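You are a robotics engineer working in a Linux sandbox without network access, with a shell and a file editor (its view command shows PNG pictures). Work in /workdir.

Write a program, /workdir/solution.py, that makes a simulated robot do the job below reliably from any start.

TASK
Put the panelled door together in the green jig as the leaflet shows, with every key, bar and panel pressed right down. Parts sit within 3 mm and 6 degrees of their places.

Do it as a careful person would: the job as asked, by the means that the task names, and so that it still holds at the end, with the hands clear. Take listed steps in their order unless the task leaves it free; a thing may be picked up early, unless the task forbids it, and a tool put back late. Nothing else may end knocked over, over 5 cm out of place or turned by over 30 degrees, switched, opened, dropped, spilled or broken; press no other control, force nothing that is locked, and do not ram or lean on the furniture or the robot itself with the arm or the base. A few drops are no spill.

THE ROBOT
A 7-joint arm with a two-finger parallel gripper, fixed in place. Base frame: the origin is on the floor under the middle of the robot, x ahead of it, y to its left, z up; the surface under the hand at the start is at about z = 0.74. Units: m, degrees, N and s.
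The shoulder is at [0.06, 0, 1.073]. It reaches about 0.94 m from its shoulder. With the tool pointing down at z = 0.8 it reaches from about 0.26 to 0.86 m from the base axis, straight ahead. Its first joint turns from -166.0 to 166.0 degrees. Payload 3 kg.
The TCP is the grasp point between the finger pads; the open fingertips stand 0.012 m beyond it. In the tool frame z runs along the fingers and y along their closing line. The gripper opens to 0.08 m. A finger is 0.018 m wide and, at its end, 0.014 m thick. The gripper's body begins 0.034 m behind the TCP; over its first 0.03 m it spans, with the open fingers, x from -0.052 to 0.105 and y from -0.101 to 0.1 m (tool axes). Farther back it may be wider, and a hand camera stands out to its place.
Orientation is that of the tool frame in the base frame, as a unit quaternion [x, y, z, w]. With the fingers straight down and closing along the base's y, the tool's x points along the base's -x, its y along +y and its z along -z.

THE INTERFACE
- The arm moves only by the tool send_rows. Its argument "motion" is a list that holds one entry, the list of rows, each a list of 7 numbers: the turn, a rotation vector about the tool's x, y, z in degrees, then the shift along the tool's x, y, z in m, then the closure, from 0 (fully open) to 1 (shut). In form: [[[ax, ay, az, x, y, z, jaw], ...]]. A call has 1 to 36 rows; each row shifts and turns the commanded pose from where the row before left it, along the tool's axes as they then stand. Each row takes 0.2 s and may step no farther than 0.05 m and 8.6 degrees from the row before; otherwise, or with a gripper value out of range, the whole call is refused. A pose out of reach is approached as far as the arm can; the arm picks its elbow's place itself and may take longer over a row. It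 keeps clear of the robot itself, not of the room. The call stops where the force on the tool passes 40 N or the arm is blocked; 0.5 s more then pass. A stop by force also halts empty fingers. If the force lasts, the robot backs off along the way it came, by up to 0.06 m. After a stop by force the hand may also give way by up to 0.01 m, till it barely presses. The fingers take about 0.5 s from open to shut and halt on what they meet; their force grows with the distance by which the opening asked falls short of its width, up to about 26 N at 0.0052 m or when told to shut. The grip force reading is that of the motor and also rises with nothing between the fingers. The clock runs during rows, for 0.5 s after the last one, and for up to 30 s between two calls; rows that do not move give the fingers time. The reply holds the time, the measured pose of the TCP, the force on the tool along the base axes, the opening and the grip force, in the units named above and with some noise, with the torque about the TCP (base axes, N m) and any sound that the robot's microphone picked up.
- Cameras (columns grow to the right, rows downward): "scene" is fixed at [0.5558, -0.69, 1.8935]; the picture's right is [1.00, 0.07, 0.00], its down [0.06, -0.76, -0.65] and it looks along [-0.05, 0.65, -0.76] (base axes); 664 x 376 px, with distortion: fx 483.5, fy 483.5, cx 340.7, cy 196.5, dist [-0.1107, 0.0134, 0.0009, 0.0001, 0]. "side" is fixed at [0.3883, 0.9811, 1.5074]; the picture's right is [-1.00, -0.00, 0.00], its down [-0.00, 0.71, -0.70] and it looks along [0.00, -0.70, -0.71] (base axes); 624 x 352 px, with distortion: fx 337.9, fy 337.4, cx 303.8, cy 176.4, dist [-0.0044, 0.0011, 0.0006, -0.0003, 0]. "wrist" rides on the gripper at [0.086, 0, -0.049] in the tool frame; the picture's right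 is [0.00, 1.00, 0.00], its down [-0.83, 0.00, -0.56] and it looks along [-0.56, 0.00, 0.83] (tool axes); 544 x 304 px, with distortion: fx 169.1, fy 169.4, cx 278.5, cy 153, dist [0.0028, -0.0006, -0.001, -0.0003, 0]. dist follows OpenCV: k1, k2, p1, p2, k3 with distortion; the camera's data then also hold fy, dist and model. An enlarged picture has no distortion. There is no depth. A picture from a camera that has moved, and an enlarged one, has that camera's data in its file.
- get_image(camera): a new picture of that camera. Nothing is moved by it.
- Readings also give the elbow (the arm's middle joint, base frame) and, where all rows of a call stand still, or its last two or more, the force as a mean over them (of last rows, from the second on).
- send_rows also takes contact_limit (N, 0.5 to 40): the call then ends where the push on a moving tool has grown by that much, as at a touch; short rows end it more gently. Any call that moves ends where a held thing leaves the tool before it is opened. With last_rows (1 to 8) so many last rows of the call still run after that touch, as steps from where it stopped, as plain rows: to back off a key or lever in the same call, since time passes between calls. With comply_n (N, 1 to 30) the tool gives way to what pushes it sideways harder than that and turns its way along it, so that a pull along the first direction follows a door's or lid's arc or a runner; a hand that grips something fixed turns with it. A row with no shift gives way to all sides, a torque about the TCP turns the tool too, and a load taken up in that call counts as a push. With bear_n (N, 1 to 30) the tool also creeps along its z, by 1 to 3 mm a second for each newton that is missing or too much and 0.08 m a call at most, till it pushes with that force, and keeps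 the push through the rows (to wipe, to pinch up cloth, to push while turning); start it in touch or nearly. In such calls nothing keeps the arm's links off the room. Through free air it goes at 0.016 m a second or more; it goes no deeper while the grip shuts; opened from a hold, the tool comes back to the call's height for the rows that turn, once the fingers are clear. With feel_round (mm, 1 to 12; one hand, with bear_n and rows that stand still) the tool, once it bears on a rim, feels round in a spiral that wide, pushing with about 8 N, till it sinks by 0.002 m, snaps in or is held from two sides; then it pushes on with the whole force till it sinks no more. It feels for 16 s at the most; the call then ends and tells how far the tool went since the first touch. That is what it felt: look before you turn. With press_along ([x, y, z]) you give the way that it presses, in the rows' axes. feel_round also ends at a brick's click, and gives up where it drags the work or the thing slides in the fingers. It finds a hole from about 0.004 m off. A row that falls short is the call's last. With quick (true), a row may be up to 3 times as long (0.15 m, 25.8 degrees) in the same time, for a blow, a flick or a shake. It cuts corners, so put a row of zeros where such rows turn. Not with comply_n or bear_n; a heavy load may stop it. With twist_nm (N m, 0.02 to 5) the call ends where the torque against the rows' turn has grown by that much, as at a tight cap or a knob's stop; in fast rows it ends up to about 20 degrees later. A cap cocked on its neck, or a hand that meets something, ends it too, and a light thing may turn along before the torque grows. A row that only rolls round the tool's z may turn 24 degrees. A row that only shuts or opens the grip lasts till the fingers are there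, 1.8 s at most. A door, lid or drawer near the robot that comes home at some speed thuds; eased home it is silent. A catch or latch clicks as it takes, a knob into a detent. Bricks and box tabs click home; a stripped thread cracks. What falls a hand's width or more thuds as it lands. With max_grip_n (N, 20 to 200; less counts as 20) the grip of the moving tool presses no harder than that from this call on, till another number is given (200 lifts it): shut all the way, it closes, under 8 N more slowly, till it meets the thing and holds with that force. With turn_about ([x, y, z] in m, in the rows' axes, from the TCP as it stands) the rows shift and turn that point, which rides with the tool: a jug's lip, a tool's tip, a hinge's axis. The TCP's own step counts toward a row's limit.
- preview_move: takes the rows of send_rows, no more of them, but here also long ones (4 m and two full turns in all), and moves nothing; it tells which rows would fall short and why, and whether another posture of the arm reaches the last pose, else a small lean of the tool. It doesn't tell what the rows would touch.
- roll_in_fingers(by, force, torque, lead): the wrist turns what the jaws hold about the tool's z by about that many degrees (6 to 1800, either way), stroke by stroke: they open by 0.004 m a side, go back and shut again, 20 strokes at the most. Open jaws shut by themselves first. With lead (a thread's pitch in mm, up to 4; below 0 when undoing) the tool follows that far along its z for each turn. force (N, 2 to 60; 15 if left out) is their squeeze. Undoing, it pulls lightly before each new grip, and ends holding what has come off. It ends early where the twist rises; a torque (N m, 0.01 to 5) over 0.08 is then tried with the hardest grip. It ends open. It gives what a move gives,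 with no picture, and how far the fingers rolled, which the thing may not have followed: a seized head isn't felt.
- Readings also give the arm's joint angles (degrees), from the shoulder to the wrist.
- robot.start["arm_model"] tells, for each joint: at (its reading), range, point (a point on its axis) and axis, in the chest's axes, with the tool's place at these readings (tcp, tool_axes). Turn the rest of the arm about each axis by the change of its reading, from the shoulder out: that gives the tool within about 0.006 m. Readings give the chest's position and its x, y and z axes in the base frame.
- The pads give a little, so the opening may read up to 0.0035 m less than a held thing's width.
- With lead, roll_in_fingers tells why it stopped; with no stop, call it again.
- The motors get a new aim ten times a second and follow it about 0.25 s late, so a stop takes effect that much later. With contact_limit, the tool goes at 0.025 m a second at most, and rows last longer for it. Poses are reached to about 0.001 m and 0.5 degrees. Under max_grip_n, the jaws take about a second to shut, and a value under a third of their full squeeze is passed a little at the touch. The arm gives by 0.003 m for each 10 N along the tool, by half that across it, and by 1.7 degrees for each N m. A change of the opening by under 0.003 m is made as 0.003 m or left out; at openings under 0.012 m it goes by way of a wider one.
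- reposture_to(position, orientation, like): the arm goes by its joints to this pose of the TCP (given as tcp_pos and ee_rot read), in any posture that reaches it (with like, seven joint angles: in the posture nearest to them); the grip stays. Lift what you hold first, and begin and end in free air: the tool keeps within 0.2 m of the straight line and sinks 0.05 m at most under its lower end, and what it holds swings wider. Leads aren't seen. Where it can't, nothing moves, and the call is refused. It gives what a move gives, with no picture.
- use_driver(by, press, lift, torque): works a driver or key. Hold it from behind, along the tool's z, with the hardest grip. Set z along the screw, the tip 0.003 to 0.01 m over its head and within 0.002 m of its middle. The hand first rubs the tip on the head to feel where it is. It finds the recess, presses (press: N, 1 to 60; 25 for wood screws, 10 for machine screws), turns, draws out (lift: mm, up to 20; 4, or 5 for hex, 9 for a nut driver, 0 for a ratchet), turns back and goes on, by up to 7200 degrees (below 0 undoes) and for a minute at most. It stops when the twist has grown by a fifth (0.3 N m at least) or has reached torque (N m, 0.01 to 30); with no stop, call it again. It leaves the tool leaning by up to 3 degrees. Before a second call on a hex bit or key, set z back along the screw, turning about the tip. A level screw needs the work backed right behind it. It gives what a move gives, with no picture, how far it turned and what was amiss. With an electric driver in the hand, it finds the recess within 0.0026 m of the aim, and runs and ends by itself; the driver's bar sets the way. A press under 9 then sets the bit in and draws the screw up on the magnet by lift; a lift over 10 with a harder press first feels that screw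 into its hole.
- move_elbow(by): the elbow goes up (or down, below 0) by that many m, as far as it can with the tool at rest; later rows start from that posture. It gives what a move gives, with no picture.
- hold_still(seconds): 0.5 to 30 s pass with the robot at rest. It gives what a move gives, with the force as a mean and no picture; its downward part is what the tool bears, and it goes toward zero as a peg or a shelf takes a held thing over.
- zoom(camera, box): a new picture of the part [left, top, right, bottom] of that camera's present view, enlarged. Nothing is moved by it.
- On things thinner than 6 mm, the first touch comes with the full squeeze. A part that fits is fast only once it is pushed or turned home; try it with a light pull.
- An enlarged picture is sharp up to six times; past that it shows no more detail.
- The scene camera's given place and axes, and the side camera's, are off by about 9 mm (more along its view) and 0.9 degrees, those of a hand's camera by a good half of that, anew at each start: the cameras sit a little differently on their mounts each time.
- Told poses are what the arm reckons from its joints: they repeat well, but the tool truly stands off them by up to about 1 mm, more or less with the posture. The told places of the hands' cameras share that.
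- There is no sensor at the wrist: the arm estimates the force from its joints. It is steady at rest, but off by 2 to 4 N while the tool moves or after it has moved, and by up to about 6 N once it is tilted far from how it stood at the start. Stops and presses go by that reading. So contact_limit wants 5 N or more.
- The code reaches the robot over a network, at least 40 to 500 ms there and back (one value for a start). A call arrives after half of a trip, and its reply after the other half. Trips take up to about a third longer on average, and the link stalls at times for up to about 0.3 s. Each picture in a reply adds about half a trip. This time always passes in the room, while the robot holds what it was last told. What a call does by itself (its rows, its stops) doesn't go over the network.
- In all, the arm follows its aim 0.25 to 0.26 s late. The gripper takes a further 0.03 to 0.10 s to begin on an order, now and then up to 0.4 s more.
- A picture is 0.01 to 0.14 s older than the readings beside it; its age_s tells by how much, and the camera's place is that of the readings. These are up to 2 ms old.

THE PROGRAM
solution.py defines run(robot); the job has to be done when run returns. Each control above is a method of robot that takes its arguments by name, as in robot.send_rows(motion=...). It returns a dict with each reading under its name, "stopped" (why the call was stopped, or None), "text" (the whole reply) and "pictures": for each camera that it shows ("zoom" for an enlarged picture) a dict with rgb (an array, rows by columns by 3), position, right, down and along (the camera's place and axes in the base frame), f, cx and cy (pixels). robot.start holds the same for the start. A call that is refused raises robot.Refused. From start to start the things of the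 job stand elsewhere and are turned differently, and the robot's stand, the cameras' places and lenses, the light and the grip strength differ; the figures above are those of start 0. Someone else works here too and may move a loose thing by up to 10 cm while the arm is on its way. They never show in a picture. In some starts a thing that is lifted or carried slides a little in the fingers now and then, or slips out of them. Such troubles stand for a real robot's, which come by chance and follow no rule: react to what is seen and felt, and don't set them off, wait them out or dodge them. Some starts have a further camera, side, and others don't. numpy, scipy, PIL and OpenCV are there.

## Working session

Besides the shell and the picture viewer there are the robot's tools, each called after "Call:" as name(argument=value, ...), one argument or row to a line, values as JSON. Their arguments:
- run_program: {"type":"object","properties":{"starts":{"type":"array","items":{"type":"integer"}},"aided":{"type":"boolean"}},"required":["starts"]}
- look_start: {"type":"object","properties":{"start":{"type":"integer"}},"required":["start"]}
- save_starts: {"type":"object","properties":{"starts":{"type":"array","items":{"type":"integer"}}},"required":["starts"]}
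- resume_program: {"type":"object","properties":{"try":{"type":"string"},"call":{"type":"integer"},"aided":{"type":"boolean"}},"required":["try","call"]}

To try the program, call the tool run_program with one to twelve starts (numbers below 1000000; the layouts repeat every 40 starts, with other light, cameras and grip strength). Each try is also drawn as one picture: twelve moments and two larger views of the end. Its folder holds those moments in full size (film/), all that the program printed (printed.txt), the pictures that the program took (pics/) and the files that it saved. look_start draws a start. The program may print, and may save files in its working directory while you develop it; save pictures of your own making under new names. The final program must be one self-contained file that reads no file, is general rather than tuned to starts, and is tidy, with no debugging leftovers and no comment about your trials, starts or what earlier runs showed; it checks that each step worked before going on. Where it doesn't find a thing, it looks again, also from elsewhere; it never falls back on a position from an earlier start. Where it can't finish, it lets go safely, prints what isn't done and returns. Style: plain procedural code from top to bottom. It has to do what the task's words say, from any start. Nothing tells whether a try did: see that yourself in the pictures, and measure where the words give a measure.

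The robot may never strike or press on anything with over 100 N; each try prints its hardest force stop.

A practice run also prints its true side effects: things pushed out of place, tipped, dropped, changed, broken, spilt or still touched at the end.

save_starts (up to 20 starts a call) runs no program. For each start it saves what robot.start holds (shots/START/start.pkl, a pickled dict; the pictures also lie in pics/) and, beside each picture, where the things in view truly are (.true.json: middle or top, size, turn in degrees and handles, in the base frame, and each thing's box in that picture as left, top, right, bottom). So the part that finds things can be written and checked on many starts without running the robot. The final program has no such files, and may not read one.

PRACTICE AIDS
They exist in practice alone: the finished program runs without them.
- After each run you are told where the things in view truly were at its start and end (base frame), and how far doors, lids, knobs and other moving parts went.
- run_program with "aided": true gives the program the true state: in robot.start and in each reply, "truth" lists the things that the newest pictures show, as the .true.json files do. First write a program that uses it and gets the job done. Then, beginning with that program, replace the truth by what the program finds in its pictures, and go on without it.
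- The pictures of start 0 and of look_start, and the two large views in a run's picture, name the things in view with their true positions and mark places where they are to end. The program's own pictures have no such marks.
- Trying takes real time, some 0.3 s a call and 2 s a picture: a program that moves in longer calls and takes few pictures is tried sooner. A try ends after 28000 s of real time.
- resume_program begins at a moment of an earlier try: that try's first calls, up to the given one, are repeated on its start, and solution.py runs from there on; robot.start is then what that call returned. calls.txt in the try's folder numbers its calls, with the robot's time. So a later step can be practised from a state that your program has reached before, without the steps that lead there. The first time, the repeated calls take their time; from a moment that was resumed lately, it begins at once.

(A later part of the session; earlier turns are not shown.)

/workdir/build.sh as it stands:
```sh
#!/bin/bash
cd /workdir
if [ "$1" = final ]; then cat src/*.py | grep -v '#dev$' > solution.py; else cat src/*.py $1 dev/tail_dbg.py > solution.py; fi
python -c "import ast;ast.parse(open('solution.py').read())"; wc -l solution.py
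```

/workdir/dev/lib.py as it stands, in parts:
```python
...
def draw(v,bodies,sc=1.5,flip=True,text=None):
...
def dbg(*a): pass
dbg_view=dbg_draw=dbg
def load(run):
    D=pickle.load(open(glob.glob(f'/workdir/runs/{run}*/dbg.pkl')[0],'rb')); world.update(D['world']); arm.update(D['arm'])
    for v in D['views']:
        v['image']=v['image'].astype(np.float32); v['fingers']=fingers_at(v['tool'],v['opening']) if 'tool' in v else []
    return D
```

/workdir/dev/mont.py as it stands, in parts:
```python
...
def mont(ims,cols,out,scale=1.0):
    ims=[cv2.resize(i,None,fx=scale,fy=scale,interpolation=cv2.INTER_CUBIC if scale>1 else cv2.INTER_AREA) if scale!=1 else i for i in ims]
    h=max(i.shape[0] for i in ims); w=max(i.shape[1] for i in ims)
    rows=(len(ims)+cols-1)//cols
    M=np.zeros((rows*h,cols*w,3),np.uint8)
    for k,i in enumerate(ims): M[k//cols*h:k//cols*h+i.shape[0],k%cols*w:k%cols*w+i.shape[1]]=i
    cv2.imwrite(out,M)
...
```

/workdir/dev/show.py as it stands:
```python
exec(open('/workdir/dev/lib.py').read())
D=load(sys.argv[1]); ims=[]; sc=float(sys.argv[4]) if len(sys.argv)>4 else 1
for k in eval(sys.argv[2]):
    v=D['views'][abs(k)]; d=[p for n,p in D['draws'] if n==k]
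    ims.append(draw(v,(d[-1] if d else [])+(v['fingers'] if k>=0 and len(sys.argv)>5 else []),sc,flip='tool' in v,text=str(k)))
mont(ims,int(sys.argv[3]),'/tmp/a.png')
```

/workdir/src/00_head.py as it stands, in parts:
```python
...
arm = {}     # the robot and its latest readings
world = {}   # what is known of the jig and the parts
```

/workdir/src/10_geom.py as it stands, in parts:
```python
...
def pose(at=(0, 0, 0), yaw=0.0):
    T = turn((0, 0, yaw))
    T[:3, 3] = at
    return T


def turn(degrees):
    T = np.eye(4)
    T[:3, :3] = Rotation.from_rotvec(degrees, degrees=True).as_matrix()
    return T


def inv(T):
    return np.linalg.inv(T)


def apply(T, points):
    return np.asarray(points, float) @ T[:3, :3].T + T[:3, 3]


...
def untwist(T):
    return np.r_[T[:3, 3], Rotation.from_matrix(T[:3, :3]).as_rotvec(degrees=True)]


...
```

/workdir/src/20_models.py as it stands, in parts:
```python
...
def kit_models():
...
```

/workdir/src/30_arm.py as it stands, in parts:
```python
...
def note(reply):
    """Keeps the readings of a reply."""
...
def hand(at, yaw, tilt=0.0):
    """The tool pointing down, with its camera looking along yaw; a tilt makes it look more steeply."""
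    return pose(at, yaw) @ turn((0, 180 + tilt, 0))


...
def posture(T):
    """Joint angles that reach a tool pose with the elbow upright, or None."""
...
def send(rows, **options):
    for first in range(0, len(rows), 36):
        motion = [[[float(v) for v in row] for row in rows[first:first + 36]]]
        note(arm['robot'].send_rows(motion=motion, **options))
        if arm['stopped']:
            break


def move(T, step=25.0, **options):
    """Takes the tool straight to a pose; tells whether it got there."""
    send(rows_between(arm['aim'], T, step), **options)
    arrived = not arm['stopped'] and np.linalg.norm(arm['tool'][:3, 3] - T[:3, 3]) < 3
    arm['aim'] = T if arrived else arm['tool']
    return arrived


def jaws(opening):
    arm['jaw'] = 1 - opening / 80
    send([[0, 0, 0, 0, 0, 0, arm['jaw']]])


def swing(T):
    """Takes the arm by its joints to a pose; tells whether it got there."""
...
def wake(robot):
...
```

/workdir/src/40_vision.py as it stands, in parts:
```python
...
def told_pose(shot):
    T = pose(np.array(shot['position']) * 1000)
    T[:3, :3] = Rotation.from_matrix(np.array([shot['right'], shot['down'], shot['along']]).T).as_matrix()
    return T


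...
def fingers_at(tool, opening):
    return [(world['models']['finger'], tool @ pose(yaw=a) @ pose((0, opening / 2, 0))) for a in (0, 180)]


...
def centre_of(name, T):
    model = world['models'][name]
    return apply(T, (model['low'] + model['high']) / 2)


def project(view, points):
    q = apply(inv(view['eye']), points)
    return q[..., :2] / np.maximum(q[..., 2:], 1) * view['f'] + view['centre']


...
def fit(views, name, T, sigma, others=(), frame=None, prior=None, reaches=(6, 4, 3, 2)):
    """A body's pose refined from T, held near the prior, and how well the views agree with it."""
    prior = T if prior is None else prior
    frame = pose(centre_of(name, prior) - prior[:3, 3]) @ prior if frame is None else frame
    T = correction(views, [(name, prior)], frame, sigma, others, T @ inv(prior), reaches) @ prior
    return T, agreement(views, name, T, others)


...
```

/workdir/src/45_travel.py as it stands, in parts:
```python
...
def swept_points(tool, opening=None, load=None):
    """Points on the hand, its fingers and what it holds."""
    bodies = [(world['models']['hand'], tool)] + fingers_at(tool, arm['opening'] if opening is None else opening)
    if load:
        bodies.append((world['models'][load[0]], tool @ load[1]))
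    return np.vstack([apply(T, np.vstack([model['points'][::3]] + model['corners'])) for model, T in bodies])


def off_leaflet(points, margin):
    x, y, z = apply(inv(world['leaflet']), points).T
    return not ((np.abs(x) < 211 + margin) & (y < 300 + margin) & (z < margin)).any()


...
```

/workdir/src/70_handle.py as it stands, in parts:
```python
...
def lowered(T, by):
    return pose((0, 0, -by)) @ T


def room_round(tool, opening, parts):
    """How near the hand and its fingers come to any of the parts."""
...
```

```bash
cd /workdir; cut -c1-230 runs/010_start32/dbg.txt | head -150
```

```text
13|v6 leaflet [ 35.08 201.96 -11.73] 0.90 J [465.1  -89.48 753.92] X [ 1.87 -0.21  4.29 -0.07  0.28  0.08]
13|v6 ===== stile (0, 84, 0)
15|v7 rated stile [(np.float64(0.87), np.float32(0.68)), (np.float64(0.9), np.float32(0.65)), (np.float64(0.44), np.float32(0.69)), (np.float64(0.31), np.float32(0.46)), (np.float64(0.26), np.float32(0.51)), (np.float64(0.29), np.
15|v7 rated rail [(np.float64(0.8), np.float32(0.8)), (np.float64(0.86), np.float32(0.61)), (np.float64(0.37), np.float32(0.38)), (np.float64(0.25), np.float32(0.5)), (np.float64(0.31), np.float32(0.37)), (np.float64(0.36), np.flo
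15|v7 rated key [(1.0, np.float32(0.71)), (1.0, np.float32(0.7)), (1.0, np.float32(0.61)), (1.0, np.float32(0.57)), (1.0, np.float32(0.31)), (1.0, np.float32(0.3)), (1.0, np.float32(0.29)), (1.0, np.float32(0.29))]
19|v9 examine stile [439.49 274.14 748.2 ] 0.80 0.92
23|v10 last look [439.45 274.03 748.4 ] 0.74 0.74
24|v10 steer [ 0.62  0.7   0.1  -0.57 -0.01  0.16]
25|v10 feel 15.00 0.13 [-0.5  1.1  0.4] None
26|v10 grip 35.50 [ 0.55  0.09 -0.2  -0.11 -0.   -0.29] [1.1 0.9 0.6]
30|v11 line up 0.75 slip [ 0.24  0.42  0.29 -0.04 -0.39 -0.11] door [-0.16  0.23 -0.17 -0.01  0.   -0.01] read [-0.28 -0.32 -0.42  0.08 -0.05  0.  ]
31|v11 steer [ 0.35  0.18 -0.36  0.15 -0.11  0.13]
32|v11 steer [-0.16  0.08  0.04 -0.1   0.29 -0.04]
33|v11 steer [-0.16 -0.22  0.13  0.15 -0.11 -0.04]
34|v11 feel 12.86 8.83 [-0.8  0.7  4.4] stopped in row 6: the force on the tool changed by as much as was asked; the commanded pose now lies on the row's line, as far along as the tool got
34|v11 left 6.96 [ 0.09  0.09 -6.96  0.31 -0.28 -0.04]
36|v12 line up 0.73 slip [ 0.02  0.04  0.05  0.01 -0.   -0.02] door [-0.18  0.28 -0.17 -0.01  0.   -0.01] read [ 0.27 -0.23 -0.39  0.11  0.05 -0.  ]
37|v12 steer [ 0.05 -0.13 -0.12 -0.16  0.21 -0.06]
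38|v12 steer [-0.05  0.17 -0.32  0.24 -0.04 -0.05]
39|v12 steer [-0.15 -0.23  0.18 -0.16 -0.44 -0.06]
40|v12 feel 12.82 9.35 [-0.4 -0.1  2.5] stopped in row 5: the force on the tool changed by as much as was asked; the commanded pose now lies on the row's line, as far along as the tool got
40|v12 left 7.42 [ 0.4  -0.42 -7.42 -0.08 -0.36  0.03]
42|v13 line up 0.76 slip [ 0.04  0.   -0.02  0.02  0.07  0.01] door [-0.07  0.22 -0.12 -0.    0.   -0.01] read [-0.05 -0.56 -0.11  0.15  0.04 -0.01]
43|v13 steer [ 0.29 -0.46 -0.49  0.26  0.04 -0.05]
44|v13 steer [ 0.79  0.33  0.12 -0.15 -0.37 -0.05]
45|v13 steer [-0.11 -0.06 -0.09 -0.15  0.28 -0.05]
46|v13 feel 13.09 8.47 [ 0.9 -1.4  0.3] stopped in row 6: the force on the tool changed by as much as was asked; the commanded pose now lies on the row's line, as far along as the tool got
46|v13 left 6.59 [ 0.02  0.05 -6.59  0.02 -0.2  -0.05]
52|v13 feel 31.08 10.38 [-0.2  0.1  0.6] stopped in row 26: the force on the tool changed by as much as was asked; the commanded pose now lies on the row's line, as far along as the tool got
52|v13 press 0.38 [-0.2  0.1  0.6] w a turn about the tool's z of: [260.0, -150.0]
chest position: [-0.0, -0.0001, 1.073]
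chest axes: [[1.0, 0.0, 0.0], [0.0, 1.0, 0.0], [0.0, 0.0, 1.0]]
stopped in row 26: the force on the tool changed by as much as was asked; the commanded pose now lies on the row's line, as far along as the tool got
55|v14 sits stile [ 0.03  0.06  0.07 -0.01  0.    0.14] 0.80
55|v14 ===== stile (0, -84, 0)
59|v16 examine stile [435.74 341.86 747.79] 1.08 0.89
63|v17 last look [435.72 341.81 747.92] 1.07 0.85
64|v17 steer [-0.25 -0.52  0.12  0.   -0.11 -0.1 ]
65|v17 feel 15.00 0.03 [ 1.9 -0.1 -0.5] None
66|v17 grip 35.50 [-0.35 -0.53  0.42  0.   -0.11 -0.1 ] [ 0.8 -0.3  0.2]
70|v18 line up 0.80 slip [ 0.31 -0.19  0.07  0.   -0.05 -0.01] door [ 0.05  0.03 -0.07 -0.    0.01 -0.01] read [ 0.17 -0.09  0.54  0.07  0.16  0.  ]
71|v18 steer [ 0.29  0.82  0.09 -0.08  0.11 -0.12]
72|v18 steer [ 0.19 -0.48  0.09 -0.08  0.11  0.37]
73|v18 steer [-0.61 -0.08 -0.01 -0.08  0.11 -0.12]
74|v18 feel 13.01 2.35 [0.8 0.8 1.5] stopped in row 9: the force on the tool changed by as much as was asked; the commanded pose now lies on the row's line, as far along as the tool got
74|v18 left 0.11 [-0.41 -0.18 -0.11 -0.16  0.03  0.04]
79|v18 feel 14.00 10.29 [-1.3  1.5  7.5] stopped in row 11: the force on the tool changed by as much as was asked; the commanded pose now lies on the row's line, as far along as the tool got
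79|v18 press 0.29 [-1.3  1.5  7.5] ow a turn about the tool's z of: [90.0, -330.0]
chest position: [-0.0, -0.0001, 1.073]
chest axes: [[1.0, 0.0, 0.0], [0.0, 1.0, 0.0], [0.0, 0.0, 1.0]]
stopped in row 11: the force on the tool changed by as much as was asked; the commanded pose now lies on the row's line, as far along as the tool got
83|v19 sits stile [-0.13 -0.28  0.23  0.    0.   -0.04] 0.85
83|v19 ===== rail (121, 0, 0)
87|v21 examine rail [488.8  140.52 748.01] 0.93 0.81
91|v22 last look [488.71 140.38 748.17] 0.68 0.83
92|v22 steer [ 0.09  0.79  0.17 -0.12  0.11 -0.19]
93|v22 feel 15.00 -0.35 [0.2 0.  1.4] None
94|v22 grip 35.20 [ 0.31  0.3   0.37 -0.12  0.11  0.15] [-1.   0.2  0.6]
98|v23 line up 0.66 slip [ 0.19  0.49 -0.26 -0.22  0.34  0.52] door [-0.31 -0.01  0.12  0.01 -0.   -0.01] read [-0.09  0.31 -0.05 -0.08 -0.03 -0.08]
99|v23 steer [ 0.33  0.44  0.25 -0.18 -0.11  0.04]
100|v23 steer [-0.67 -0.56 -0.25 -0.07 -0.11  0.04]
101|v23 steer [ 0.43  0.34 -0.15 -0.07 -0.11  0.04]
102|v23 feel 8 -0.24 [ 1.2  0.8 -0.6] None
103|v23 steer [-0.47 -0.36 -0.2   0.27  0.24 -0.42]
104|v23 feel 13.25 2.41 [ 0.7  0.8 -0.3] stopped in row 9: the force on the tool changed by as much as was asked; the commanded pose now lies on the row's line, as far along as the tool got
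104|v23 left 0.45 [-0.27 -0.26 -0.45  0.27  0.24 -0.31]
109|v23 feel 14.00 10.50 [1.2 0.7 0.8] stopped in row 11: the force on the tool changed by as much as was asked; the commanded pose now lies on the row's line, as far along as the tool got
109|v23 press 0.24 [1.2 0.7 0.8] 
113|v24 sits rail [-0.04 -0.13  0.07  0.    0.    0.23] 0.74
113|v24 ===== rail (-121, 0, 0)
117|v26 examine rail [484.97 208.43 748.  ] 0.75 0.86
121|v27 last look [485.12 208.11 748.16] 0.31 0.70
122|v27 steer [-0.22 -0.22 -0.34  0.    0.    0.1 ]
123|v27 feel 15.00 0.05 [-0.4  0.5  1.2] None
124|v27 grip 35.20 [-0.32 -0.22  0.06  0.   -0.11  0.21] [-0.4  0.3  1.3]
128|v28 line up 0.86 slip [-0.01  0.19  0.22 -0.04 -0.06  0.11] door [ 0.24  0.2  -0.04  0.    0.   -0.01] read [-0.16 -0.05 -0.27 -0.08 -0.01 -0.02]
129|v28 steer [ 0.22  0.35 -0.   -0.02 -0.17 -0.2 ]
130|v28 steer [-0.29 -0.65 -0.4   0.1   0.4   0.26]
131|v28 steer [ 0.22  0.15  0.2  -0.36 -0.06 -0.31]
132|v28 feel 8 -0.11 [1.4 0.  0.9] None
133|v28 steer [ 0.31  0.05  0.1   0.44 -0.06  0.15]
134|v28 feel 13.10 1.59 [1.2 1.4 0.8] stopped in row 9: the force on the tool changed by as much as was asked; the commanded pose now lies on the row's line, as far along as the tool got
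134|v28 left -0.20 [ 0.01 -0.15  0.2   0.44 -0.06  0.15]
139|v28 feel 14.00 10.80 [0.9 0.3 0.1] stopped in row 11: the force on the tool changed by as much as was asked; the commanded pose now lies on the row's line, as far along as the tool got
139|v28 press 0.43 [0.9 0.3 0.1] 
143|v29 sits rail [ 0.11  0.2  -0.02 -0.01 -0.   -0.12] 0.77
143|v29 ===== key (122, 85, 5)
147|v31 examine key [306.78 136.42 748.54] 0.36 0.77
151|v33 examine key [303.89 192.43 748.27] 0.81 0.73
155|v35 examine key [351.59 139.11 748.72] 0.94 0.58
159|v36 last look [351.51 138.84 748.13] 0.15 0.75
160|v36 steer [-0.17 -0.09 -0.97  0.11  0.02  0.  ]
161|v36 feel 14.50 -0.05 [0.4 0.2 1.8] None
162|v36 grip 23.00 [-0.23  0.1  -0.67  0.11  0.02  0.  ] [0.5 0.2 1.6]
166|v37 line up 0.41 slip [ 2.38  0.01  1.03 -0.12  0.1   0.18] door [ 0.24 -0.07  0.03 -0.   -0.   -0.01] read [-0.18  0.07 -0.29 -0.02  0.07 -0.02]
167|v37 steer [ 0.24 -0.01 -0.01 -0.09 -0.23  0.15]
168|v37 steer [ 0.24 -0.15 -0.31 -0.09 -0.23  0.15]
169|v37 steer [-0.05 -0.15 -0.31 -0.13  0.28 -0.36]
170|v37 feel 16.81 16.99 [1.9 1.5 1.5] stopped in row 4: the force on the tool changed by as much as was asked; the commanded pose now lies on the row's line, as far along as the tool got
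170|v37 left 14.71 [  0.08  -0.06 -14.71  -0.08   0.38  -0.36]
172|v38 line up 0.39 slip [-0.1   0.07  0.09 -0.05  0.13  0.06] door [ 0.43 -0.02 -0.03  0.   -0.   -0.02] read [ 0.25 -0.1   0.17 -0.07  0.05  0.  ]
173|v38 steer [ 0.09 -0.27 -0.07 -0.14 -0.1   0.2 ]
174|v38 steer [ 0.09  0.58  0.43 -0.21  0.04 -0.31]
175|v38 steer [-1.19 -0.41 -0.26  0.37 -0.07  0.2 ]
176|v38 feel 16.77 16.48 [1.3 0.6 0. ] stopped in row 5: the force on the tool changed by as much as was asked; the commanded pose now lies on the row's line, as far along as the tool got
176|v38 left 14.77 [ -1.17  -0.27 -14.76   0.16   0.02   0.2 ]
178|v39 line up 0.42 slip [-0.06 -0.07  0.04 -0.01  0.12  0.06] door [ 0.34 -0.03 -0.    0.   -0.   -0.01] read [-0.18  0.08 -0.12 -0.07  0.04 -0.  ]
179|v39 steer [-0.1  -0.25 -0.4  -0.22  0.16  0.22]
180|v39 steer [-0.23  0.18  0.6  -0.22  0.16  0.12]
181|v39 steer [ 0.25  0.81 -0.51  0.28 -0.42 -0.39]
182|v39 feel 17.00 16.48 [0.6 0.3 1.4] stopped in row 4: the force on the tool changed by as much as was asked; the commanded pose now lies on the row's line, as far along as the tool got
182|v39 left 14.60 [ -0.39   0.18 -14.6    0.37  -0.21  -0.24]
188|v39 feel 35.73 7.43 [ 9.  -8.3 13.5] None
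188|v39 press -2.57 [ 9.  -8.3 13.5] 
191|v40 sits key [-0.  0. -0. -0. -0. -0.] 0.19
191|v40 ===== key (-122, 85, 5)
195|v42 examine key [348.81 195.02 748.65] 0.98 0.74
199|v43 last look [348.62 194.93 748.14] 0.20 0.73
200|v43 steer [ 0.51 -0.56 -0.16  0.23  0.02  0.12]
201|v43 feel 14.50 0.11 [-0.2  0.8  2.4] None
202|v43 grip 23.00 [ 0.83 -0.01 -0.16  0.24 -0.1  -0.45] [0.1 2.  1.6]
206|v44 line up 0.54 slip [ 0.1   0.21  0.3   0.05 -0.1  -0.1 ] door [ 0.03  0.37 -0.21 -0.    0.    0.  ] read [-0.1  -0.13 -0.07  0.03 -0.    0.02]
207|v44 steer [-0.3   0.27 -0.47 -0.24 -0.13 -0.38]
208|v44 steer [ 0.55 -0.86  0.63  0.2   0.3   0.13]
209|v44 steer [-0.66  0.62 -0.08 -0.34 -0.17  0.13]
210|v44 feel 16.57 14.36 [0.  0.6 1.9] stopped in row 3: the force on the tool changed by as much as was asked; the commanded pose now lies on the row's line, as far along as the tool got
210|v44 left 12.27 [ -0.24   0.3  -12.27  -0.34  -0.17   0.13]
212|v45 line up 0.55 slip [-0.15  0.04  0.09  0.06 -0.05 -0.08] door [-0.01  0.45 -0.26 -0.    0.    0.01] read [-0.25 -0.16 -0.16 -0.02 -0.05  0.02]
213|v45 steer [ 0.39  0.14  0.16 -0.13 -0.29 -0.46]
214|v45 steer [ 0.39 -0.14 -0.44 -0.05  0.12  0.05]
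215|v45 steer [-0.46 -0.    0.56 -0.05  0.12  0.05]
216|v45 feel 15.94 14.53 [0.5 0.5 1.7] stopped in row 3: the force on the tool changed by as much as was asked; the commanded pose now lies on the row's line, as far along as the tool got
216|v45 left 12.34 [ -0.52   0.04 -12.34  -0.05   0.12   0.05]
218|v46 line up 0.54 slip [-0.05  0.01  0.05  0.05 -0.03 -0.05] door [ 0.08  0.43 -0.25 -0.    0.    0.  ] read [-0.12  0.11  0.03 -0.05  0.01  0.02]
219|v46 steer [ 0.22 -0.23  0.32  0.39 -0.25 -0.  ]
220|v46 steer [-0.7   0.69  0.01 -0.27 -0.15 -0.  ]
221|v46 steer [ 1.28 -0.44 -0.08  0.06  0.23 -0.  ]
222|v46 feel 16.58 13.67 [0.3 1.3 1.4] stopped in row 4: the force on the tool changed by as much as was asked; the commanded pose now lies on the row's line, as far along as the tool got
222|v46 left 11.68 [  0.17  -0.03 -11.68   0.06   0.23  -0.  ]
228|v46 feel 34.52 10.22 [0.1 0.5 2.5] stopped in row 29: the force on the tool changed by as much as was asked; the commanded pose now lies on the row's line, as far along as the tool got
228|v46 press 0.22 [0.1 0.5 2.5] 
231|v47 sits key [-0.01  0.01 -0.   -0.   -0.    0.  ] 0.60
231|v47 ===== key (122, -85, 5)
233|v48 rated stile []
233|v48 rated rail []
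233|v48 rated key [(1.0, np.float32(0.67)), (1.0, np.float32(0.63))]
237|v50 examine key [306.77 136.46 749.03] 0.52 0.68
241|v52 examine key [303.97 192.31 748.16] 0.72 0.72
243|v53 rated stile []
243|v53 rated rail []
```

View /workdir/runs/010_start32/film.png

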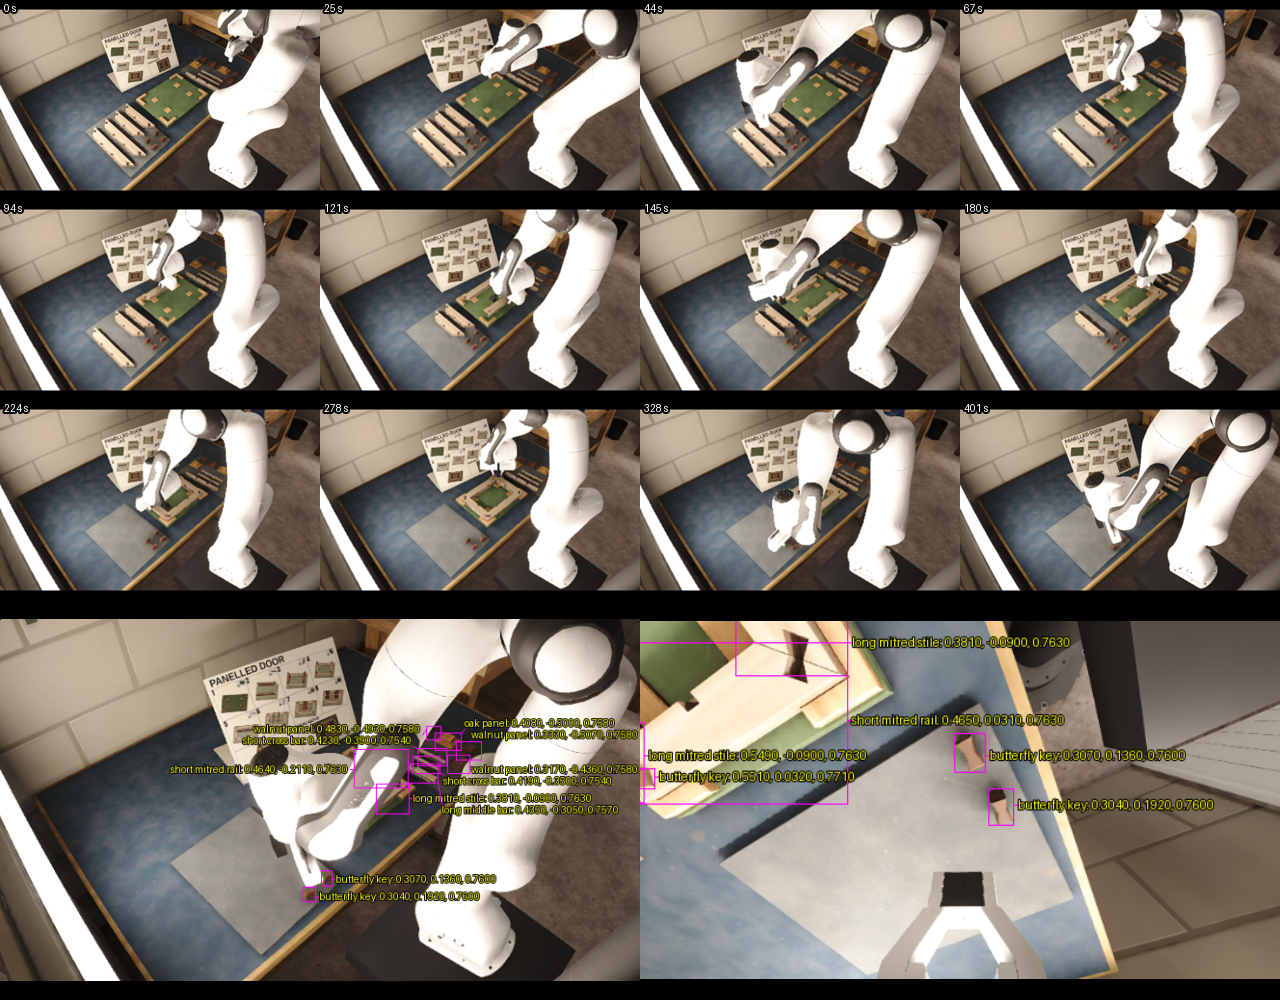

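```bash
cd /workdir; export OMP_NUM_THREADS=1; python dev/show.py 010 "[11,23,36,37,-37,40,44,-44,47]" 3 1 f
```

```text
(no output)
```

View /tmp/a.png

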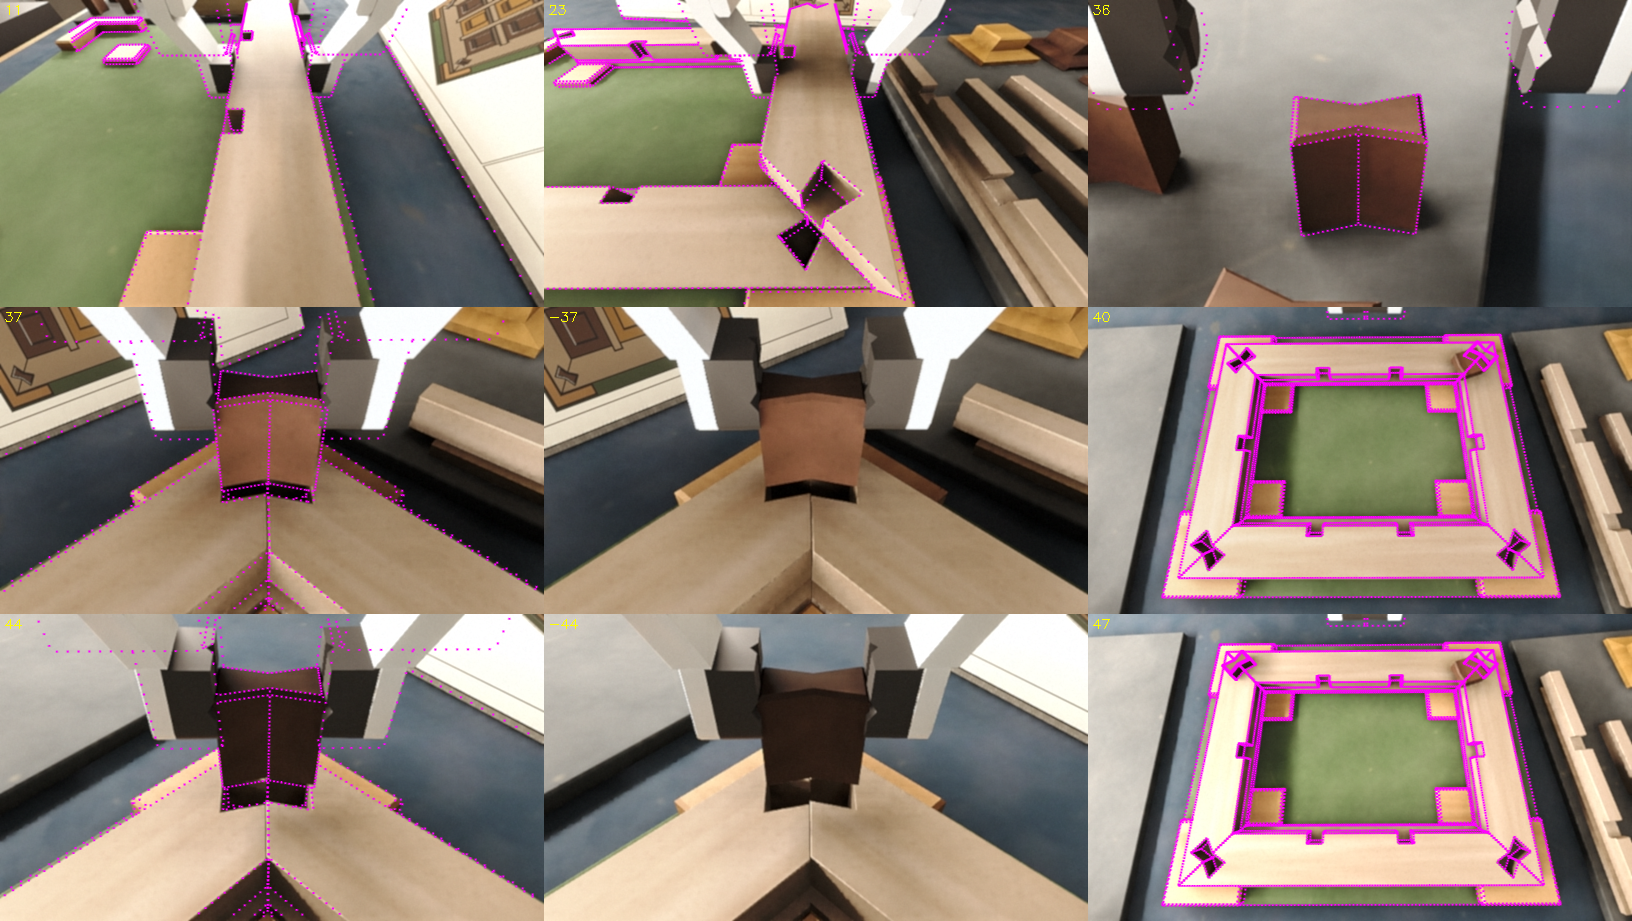

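```bash
cd /workdir; export OMP_NUM_THREADS=1; cat > /tmp/l.py <<'E'
exec(open('/workdir/dev/lib.py').read())
D=load('010'); V=D['views']; ims=[]
for k in (37,38,39,44,45,46):
    T=[p for n,p in D['draws'] if n==k][-1][0][1]; v=V[k]
    S,a=fit([v],'key',T,(5,1,5,1,3,1),frame=v['tool'])
    print(k,v['f'],untwist(inv(v['tool'])@T)[:3],untwist(inv(v['tool'])@S)[:3],untwist(inv(T)@S)[3:],a)
for k in (36,37,44,42,41,31):
    T=[p for n,p in D['draws'] if n==k][-1][0][1]; v=V[k]; c=project(v,centre_of('key',T)).astype(int)
    im=v['image'][max(0,c[1]-85):c[1]+85,c[0]-85:c[0]+85]; im=(255*(im/255)**0.6).astype(np.uint8)[::-1,::-1,::-1]; ims.append(cv2.resize(im,None,fx=3,fy=3,interpolation=cv2.INTER_CUBIC))
mont(ims,3,'/tmp/a.png')
arm['model']=D['arm']['model']
T=[p for n,p in D['draws'] if n==50][-1][0][1]
for flip in (0,180):
    g=hand((0,0,26.5),90+flip); print(posture(T@g),off_leaflet(swept_points(T@g,34),8),room_round(T@g,34,[('key',[p for n,p in D['draws'] if n==52][-1][0][1])]))
print(world['loose'])
E
python /tmp/l.py
```

```text
37 393.5 [ 2.65  0.03 28.2 ] [ 0.64  0.31 29.62] [0.49 0.08 0.11] 0.5329464814035366
38 395.1 [ 2.61  0.13 28.29] [ 0.61  0.33 29.62] [0.32 0.1  0.15] 0.5781680006465043
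39 398.5 [ 2.61  0.07 28.32] [ 0.62  0.33 29.6 ] [0.17 0.12 0.15] 0.5868300121966102
44 391.7 [-0.73  0.3  26.95] [-1.05  0.29 27.12] [-0.09  0.15  0.07] 0.5438882802853229
45 393.4 [-0.9   0.31 27.04] [-1.09  0.3  27.13] [-0.06  0.1   0.05] 0.5519549261245613
46 398.5 [-0.97  0.3  27.09] [-1.15  0.29 27.16] [-0.12  0.06  0.01] 0.5405735989233765
None True 12.04153856901604
None True 12.04153856901604
[('key', array([[  0.  ,  -1.  ,   0.  , 306.38],
       [  1.  ,   0.  ,   0.  , 192.56],
       [  0.  ,   0.  ,   1.  , 748.  ],
       [  0.  ,   0.  ,   0.  ,   1.  ]]))]
```

View /tmp/a.png

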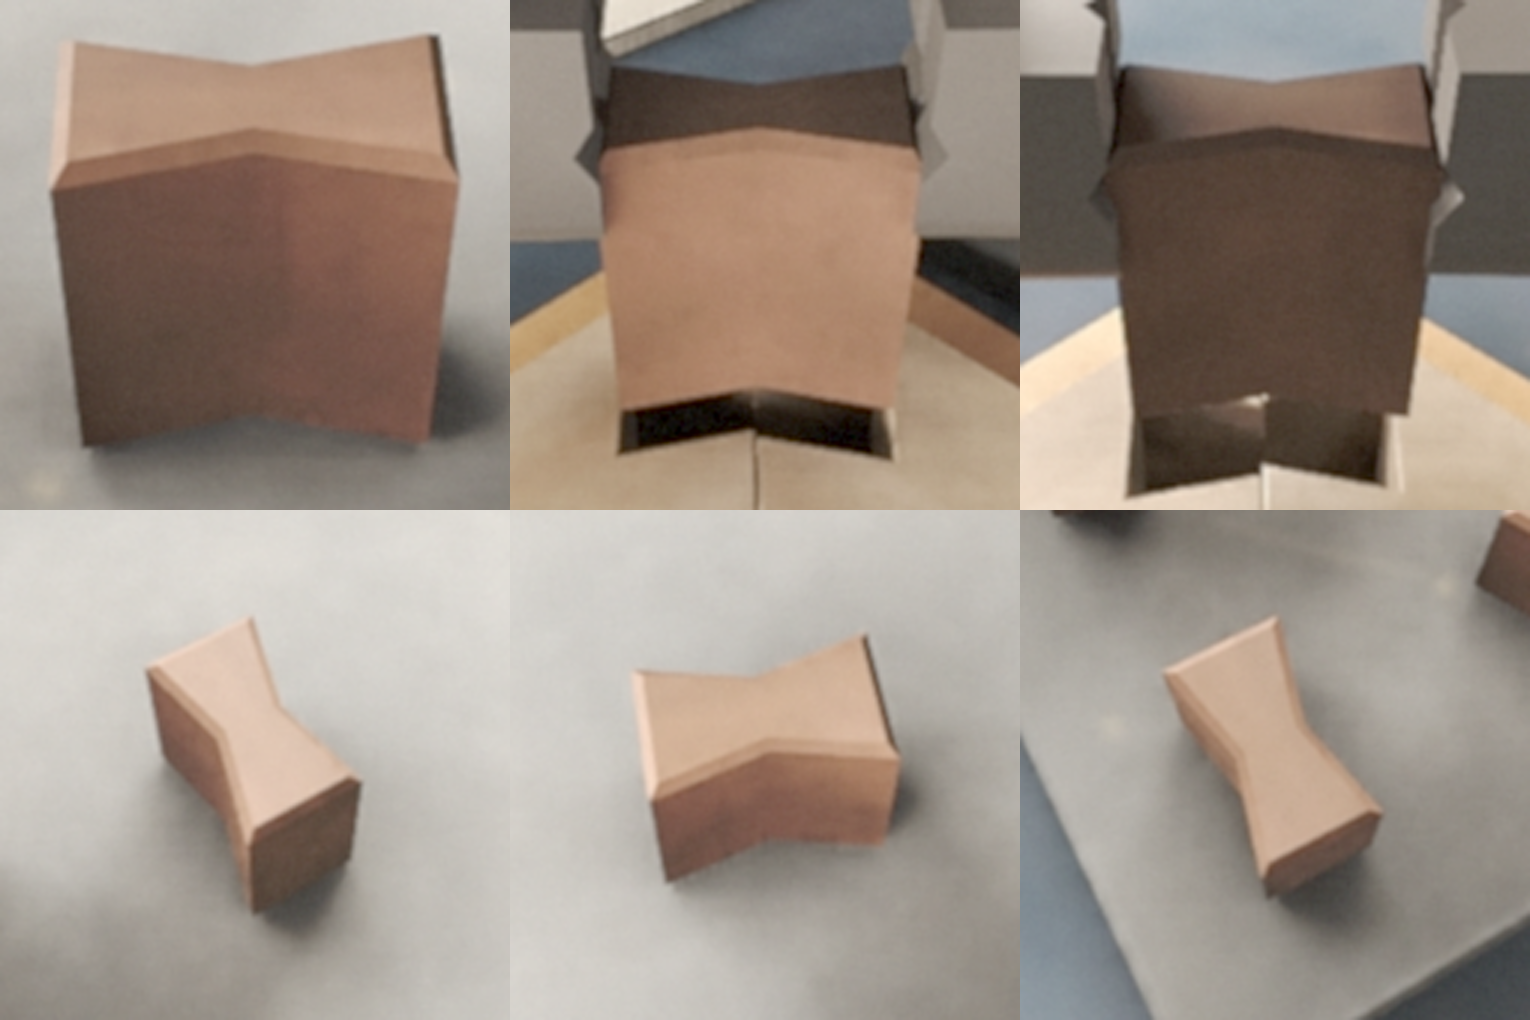

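```bash
cd /workdir; export OMP_NUM_THREADS=1; cat > /tmp/l.py <<'E'
exec(open('/workdir/dev/lib.py').read())
D=load('010'); print(arm['model']['range'].T, arm['model']['chest']+arm['model']['point'][0])
import copy; R=arm['model']['range'].copy(); arm['model']['range']=R*0+[-999,999]
for r in (220,240,260,280,300,320):
    for tilt in (0,-15,-30):
        print(r,tilt,posture(hand((60+r,0,775),0,tilt)),posture(hand((60+r,0,775),170,-tilt)))
E
python /tmp/l.py
cat > dev/tail_exp1.py <<'E'


def run(robot):
    wake(robot)
    world.update(models=kit_models(), placed=[], loose=[])
    rng = np.random.default_rng(0)
    def err(T): return untwist(inv(T) @ arm['tool'])
    for k in range(5):
        T = hand((450 + rng.uniform(-80, 80), rng.uniform(-200, 100), 860), rng.uniform(-90, 90))
        swing(T); dbg('swing', err(T))
        T = lowered(T, 20); move(T, 10); dbg('move', err(T))
        for i in range(5):
            note(robot.hold_still(seconds=0.5)); dbg('  hold', err(T))
        for i in range(4):
            T = lowered(T, 1.5); move(T, 10); dbg('  down', err(T))
        for i in range(3):
            send([[0, 0, 0, 0, 0, 0, arm['jaw']]] * 3); dbg('  still', err(T))
    for k, (yaw, op) in enumerate(((0, 80), (90, 80), (180, 30), (45, 0))):
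        arm['jaw'] = 1 - op / 80; jaws(op)
        T = hand((380, 420, 1080), yaw); swing(T)
        p = robot.start['pictures']['side']; lens = {'eye': told_pose(p), 'f': p['f'], 'centre': (p['cx'], p['cy'])}
        c = project(lens, apply(T, (20, 0, -70)))
        h = robot.zoom(camera='side', box=[int(c[0] - 120), int(c[1] - 68), int(c[0] + 120), int(c[1] + 68)])['pictures']['zoom']
        dbg_view({'image': h['rgb'], 'f': h['f'], 'centre': np.array([h['cx'], h['cy']]) - 0.5, 'eye': told_pose(h), 'T': arm['tool'], 'op': op})
    for k, (yaw, op) in enumerate(((0, 80), (90, 30))):
        jaws(op); T = pose((380, 420, 1080)) @ turn((-35, 0, 0)) @ hand((0, 0, 0), yaw)
        if swing(T):
            c = project(lens, apply(T, (20, 0, -70)))
            h = robot.zoom(camera='side', box=[int(c[0] - 120), int(c[1] - 68), int(c[0] + 120), int(c[1] + 68)])['pictures']['zoom']
            dbg_view({'image': h['rgb'], 'f': h['f'], 'centre': np.array([h['cx'], h['cy']]) - 0.5, 'eye': told_pose(h), 'T': arm['tool'], 'op': op})
    for k, (yaw, op) in enumerate(((0, 80), (90, 30))):
        jaws(op); T = pose((380, 420, 1080)) @ turn((45, 0, 0)) @ hand((0, 0, 0), yaw)
        if swing(T):
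            c = project(lens, apply(T, (20, 0, -70)))
            h = robot.zoom(camera='side', box=[int(c[0] - 120), int(c[1] - 68), int(c[0] + 120), int(c[1] + 68)])['pictures']['zoom']
            dbg_view({'image': h['rgb'], 'f': h['f'], 'centre': np.array([h['cx'], h['cy']]) - 0.5, 'eye': told_pose(h), 'T': arm['tool'], 'op': op})
E
./build.sh dev/tail_exp1.py
```

```text
[[-164.  -99. -164.    6. -164.  -33. -209.]
 [ 164.   99.  164.  174.  164.  179.  119.]] [  60.    -0.1 1073. ]
220 0 [  0.04   7.87   0.   183.25   0.02 -11.12   0.02] [   0.03    7.87    0.    183.25    0.02  -11.12 -169.99]
220 -15 [  0.06  25.31   0.   185.88   0.02 -46.18   0.04] [   5.2    24.98    0.    185.83    5.44  -45.43 -169.1 ]
220 -30 [  0.07  51.23   0.   181.92   0.04 -83.14   0.06] [   9.84   50.13    0.    182.13    9.9   -80.89 -164.23]
240 0 [  0.04   8.23   0.   180.24   0.02  -8.46   0.02] [   0.03    8.23    0.    180.24    0.02   -8.46 -169.99]
240 -15 [  0.05  22.64   0.   183.69   0.03 -41.33   0.03] [   4.97   22.38    0.    183.61    5.9   -40.64 -170.  ]
240 -30 [  0.07  46.16   0.   180.88   0.04 -77.04   0.04] [   9.03   45.28    0.    180.96    9.72  -75.07 -165.9 ]
260 0 [  0.04   8.87   0.   177.16   0.02  -6.02   0.02] [   0.03    8.87    0.    177.16    0.02   -6.02 -169.99]
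260 -15 [  0.05  20.86   0.   181.27   0.03 -37.12   0.02] [   4.77   20.66    0.    181.16    6.37  -36.51 -170.85]
260 -30 [  0.06  42.02   0.   179.47   0.04 -71.48   0.04] [   8.37   41.27    0.    179.47    9.68  -69.72 -167.34]
280 0 [  0.04   9.73   0.   174.01   0.02  -3.73   0.02] [   0.03    9.73    0.    174.01    0.02   -3.73 -169.99]
280 -15 [  0.04  19.79   0.   178.66   0.03 -33.45   0.02] [   4.61   19.59    0.    178.54    6.87  -32.84 -171.64]
280 -30 [  0.06  38.67   0.   177.76   0.04 -66.42   0.03] [   7.82   38.06    0.    177.68    9.74  -64.85 -168.61]
300 0 [  0.03  10.75   0.   170.81   0.02  -1.56   0.01] [   0.02   10.75    0.    170.82    0.02   -1.56 -169.99]
300 -15 [  0.04  19.18   0.   175.92   0.03 -30.09   0.01] [   4.51   19.09    0.    175.75    7.55  -29.59 -172.54]
300 -30 [  0.05  35.98   0.   175.8    0.03 -61.77   0.03] [   7.36   35.56    0.    175.65    9.88  -60.43 -169.77]
320 0 [  0.02  11.94   0.   167.57  -0.02   0.5    0.04] [   0.01   11.94    0.    167.57   -0.02    0.5  -169.97]
320 -15 [  0.04  19.01   0.   173.05   0.03 -27.05   0.01] [   4.46   18.96    0.    172.85    8.32  -26.59 -173.47]
320 -30 [  0.04  34.01   0.   173.6    0.03 -57.61   0.02] [   6.98   33.67    0.    173.4    10.1   -56.38 -170.83]
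1141 solution.py
```

Call:
run_program(
  starts=[32],
)

```text
start 32: the program ran to its end; ended at 108 s after 72 calls; force stops 0; side effects: none; picture: runs/011_start32/film.png
truly, at the start (base frame, m): long mitred stile middle [0.436, 0.342, 0.757], turned 3.0 degrees; short mitred rail middle [0.485, 0.208, 0.757], turned 3.0 degrees; short cross bar middle [0.419, -0.35, 0.754], turned 5.0 degrees; long mitred stile middle [0.439, 0.274, 0.757], turned 3.0 degrees; short mitred rail middle [0.489, 0.14, 0.757], turned 3.0 degrees; short cross bar middle [0.423, -0.39, 0.754], turned 5.0 degrees; long middle bar middle [0.435, -0.305, 0.757], turned 5.0 degrees; walnut panel middle [0.333, -0.507, 0.758], turned -85.0 degrees; walnut panel middle [0.483, -0.493, 0.758], turned -85.0 degrees; oak panel middle [0.408, -0.5, 0.758], turned -85.0 degrees; oak panel middle [0.567, -0.411, 0.758], turned -85.0 degrees; walnut panel middle [0.557, -0.486, 0.758], turned -85.0 degrees; walnut panel middle [0.317, -0.436, 0.758], turned -85.0 degrees; butterfly key middle [0.304, 0.192, 0.76], turned -97.0 degrees; butterfly key middle [0.307, 0.136, 0.76], turned -89.0 degrees; butterfly key middle [0.349, 0.195, 0.76], turned -81.0 degrees
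truly, at the end (base frame, m): long mitred stile middle [0.436, 0.342, 0.757], turned 3.0 degrees; short mitred rail middle [0.485, 0.208, 0.757], turned 3.0 degrees; short cross bar middle [0.419, -0.35, 0.754], turned 5.0 degrees; long mitred stile middle [0.439, 0.274, 0.757], turned 3.0 degrees; short mitred rail middle [0.489, 0.14, 0.757], turned 3.0 degrees; short cross bar middle [0.423, -0.39, 0.754], turned 5.0 degrees; long middle bar middle [0.435, -0.305, 0.757], turned 5.0 degrees; walnut panel middle [0.333, -0.507, 0.758], turned -85.0 degrees; walnut panel middle [0.483, -0.493, 0.758], turned -85.0 degrees; oak panel middle [0.408, -0.5, 0.758], turned -85.0 degrees; oak panel middle [0.567, -0.411, 0.758], turned -85.0 degrees; walnut panel middle [0.557, -0.486, 0.758], turned -85.0 degrees; walnut panel middle [0.317, -0.436, 0.758], turned -85.0 degrees; butterfly key middle [0.304, 0.192, 0.76], turned -97.0 degrees; butterfly key middle [0.307, 0.136, 0.76], turned -89.0 degrees; butterfly key middle [0.349, 0.195, 0.76], turned -81.0 degrees
n.py", line 1094, in run
    h = robot.zoom(camera='side', box=[int(c[0] - 120), int(c[1] - 68), int(c[0] + 120), int(c[1] + 68)])['pictures']['zoom']
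        ~~~~~~~~~~^^^^^^^^^^^^^^^^^^^^^^^^^^^^^^^^^^^^^^^^^^^^^^^^^^^^^^^^^^^^^^^^^^^^^^^^^^^^^^^^^^^^^^^
  File "solution.py", line 1124, in f
    try: o = getattr(s.r, k)(**a)
             ~~~~~~~~~~~~~~~^^^^^
           ~~~~~~~~~~~~^^
Refused: -123 is not a number from 0 to 352

real 52 s; calls 72 views 0 placed 0
```

```bash
cd /workdir; export OMP_NUM_THREADS=1; cut -d' ' -f2- runs/011_start32/dbg.txt | head -70 | tr -s ' ' | paste - - ; cat > /tmp/l.py <<'E'
exec(open('/workdir/dev/lib.py').read())
D=load('011'); ims=[]
for v in D['views']: ims.append(draw(v,[('hand',v['T'])]+fingers_at(v['T'],v['op']),0.85,False))
mont(ims,3,'/tmp/a.png')
E
python /tmp/l.py
```

```text
swing [0.32 0.33 0.1 0.16 0.01 0.08]	move [-0.27 0.25 -0.2 0.16 0.01 0.08]
 hold [-0.06 0.18 -0.3 0.16 0.01 -0. ]	 hold [-0.05 0.08 -0.2 0.16 0.01 -0. ]
 hold [-0.05 0.08 -0.2 0.16 0.01 -0. ]	 hold [-0.05 0.08 -0.2 0.16 0.01 -0. ]
 hold [-0.05 0.08 -0.2 0.16 0.01 -0. ]	 down [-0.25 0.06 0. 0.16 0.01 0.08]
 down [-0.15 0.07 0.1 0.16 0.01 0.08]	 down [-0.16 0.17 -0.1 0.16 0.01 -0. ]
 down [-0.15 0.07 0. 0.16 0.01 -0. ]	 still [-0.25 0.06 -0.1 0.16 0.01 -0. ]
 still [-0.25 0.06 -0.1 0.16 0.01 -0. ]	 still [-0.15 0.07 -0.1 0.16 0.01 -0. ]
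swing [ 130.2 -139.81 25.9 0.03 0.22 156.92]	move [-0.05 -0.46 0.7 0.09 0.07 0.14]
 hold [-0.32 0.03 1. 0.09 0.07 0.24]	 hold [-0.32 0.03 0.9 0.09 0.07 0.24]
 hold [-0.32 0.03 0.9 0.09 0.07 0.24]	 hold [-0.32 0.03 0.9 0.09 0.07 0.24]
 hold [-0.32 0.03 0.9 0.09 0.07 0.24]	 down [-0.39 0.16 0.3 0.09 0.07 0.24]
 down [-0.24 0.32 0.4 0.09 0.07 0.24]	 down [-0.3 0.13 0.9 0.09 0.07 0.24]
 down [-0.49 0.18 0.3 0.09 0.07 0.24]	 still [-0.49 0.18 0.3 0.09 0.07 0.24]
 still [-0.49 0.18 0.2 0.09 0.07 0.24]	 still [-0.49 0.18 0.2 0.09 0.07 0.24]
swing [-0.23 -0.08 0.3 -0.12 0.11 0.17]	move [ 0.01 0.36 0.4 -0.12 0.11 0.06]
 hold [ 0.03 0.26 0.1 -0.11 -0.01 0.06]	 hold [ 0.03 0.26 0.1 -0.11 -0.01 0.06]
 hold [ 0.03 0.26 0.2 -0.11 -0.01 0.06]	 hold [ 0.03 0.26 0.1 -0.11 -0.01 0.06]
 hold [ 0.03 0.26 0.2 -0.11 -0.01 0.06]	 down [-0.18 0.33 -0.1 -0.11 -0.01 0.06]
 down [-0.06 0.14 0.3 -0.11 -0.01 0.06]	 down [ 0.1 0.47 -0.3 -0.12 0.11 0.06]
 down [ 0.01 0.36 0. -0.12 0.11 0.06]	 still [-0.09 0.34 -0.1 -0.11 -0.01 0.06]
 still [-0.09 0.34 -0.1 -0.11 -0.01 0.06]	 still [-0.09 0.34 -0.1 -0.11 -0.01 0.06]
swing [ 0.34 -0.01 -0.1 -0. 0.16 0.33]	move [ 0.24 -0.11 -0.6 -0. 0.16 0.17]
 hold [ 0.15 -0.31 -0.6 -0. 0.16 0.17]	 hold [ 0.15 -0.31 -0.6 -0. 0.16 0.17]
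 hold [ 0.15 -0.31 -0.6 -0. 0.16 0.17]	 hold [ 0.15 -0.31 -0.6 -0. 0.16 0.17]
 hold [ 0.15 -0.31 -0.6 -0. 0.16 0.17]	 down [ 0.35 -0.41 -0.5 -0. 0.16 0.17]
 down [ 0.14 -0.01 0.4 -0. 0.16 0.17]	 down [ 0.24 -0.11 -0.3 -0. 0.16 0.17]
 down [ 0.25 -0.21 0.3 -0. 0.16 0.17]	 still [ 0.25 -0.21 0.2 -0. 0.16 0.17]
 still [ 0.25 -0.21 0.2 -0. 0.16 0.17]	 still [ 0.25 -0.21 0.2 -0. 0.16 0.17]
swing [ 0.67 -0.18 -0.1 -0. 0. -0.24]	move [-0.38 -0.04 -0.1 -0.04 0.11 -0.14]
 hold [-0.24 -0.05 -0.3 -0. 0. -0.14]	 hold [-0.17 0.02 -0.3 -0.04 0.11 -0.14]
 hold [-0.17 0.02 -0.3 -0.04 0.11 -0.14]	 hold [-0.17 0.02 -0.3 -0.04 0.11 -0.14]
 hold [-0.17 0.02 -0.3 -0.04 0.11 -0.14]	 down [-0.3 0.17 -0.1 -0. 0. -0.14]
 down [-0.32 -0.11 -0.1 -0. 0. -0.14]	 down [-0.3 0.17 0. -0. 0. -0.14]
 down [-0.24 -0.05 0. -0.04 0.11 -0.14]	 still [-0.24 -0.05 -0.1 -0. 0. -0.14]
 still [-0.24 -0.05 0. -0. 0. -0.14]	 still [-0.24 -0.05 0. -0. 0. -0.14]Traceback (most recent call last):
  File "/tmp/l.py", line 4, in <module>
    mont(ims,3,'/tmp/a.png')
    ~~~~^^^^^^^^^^^^^^^^^^^^
  File "/workdir/dev/mont.py", line 4, in mont
    h=max(i.shape[0] for i in ims); w=max(i.shape[1] for i in ims)
ValueError: max() iterable argument is empty
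```

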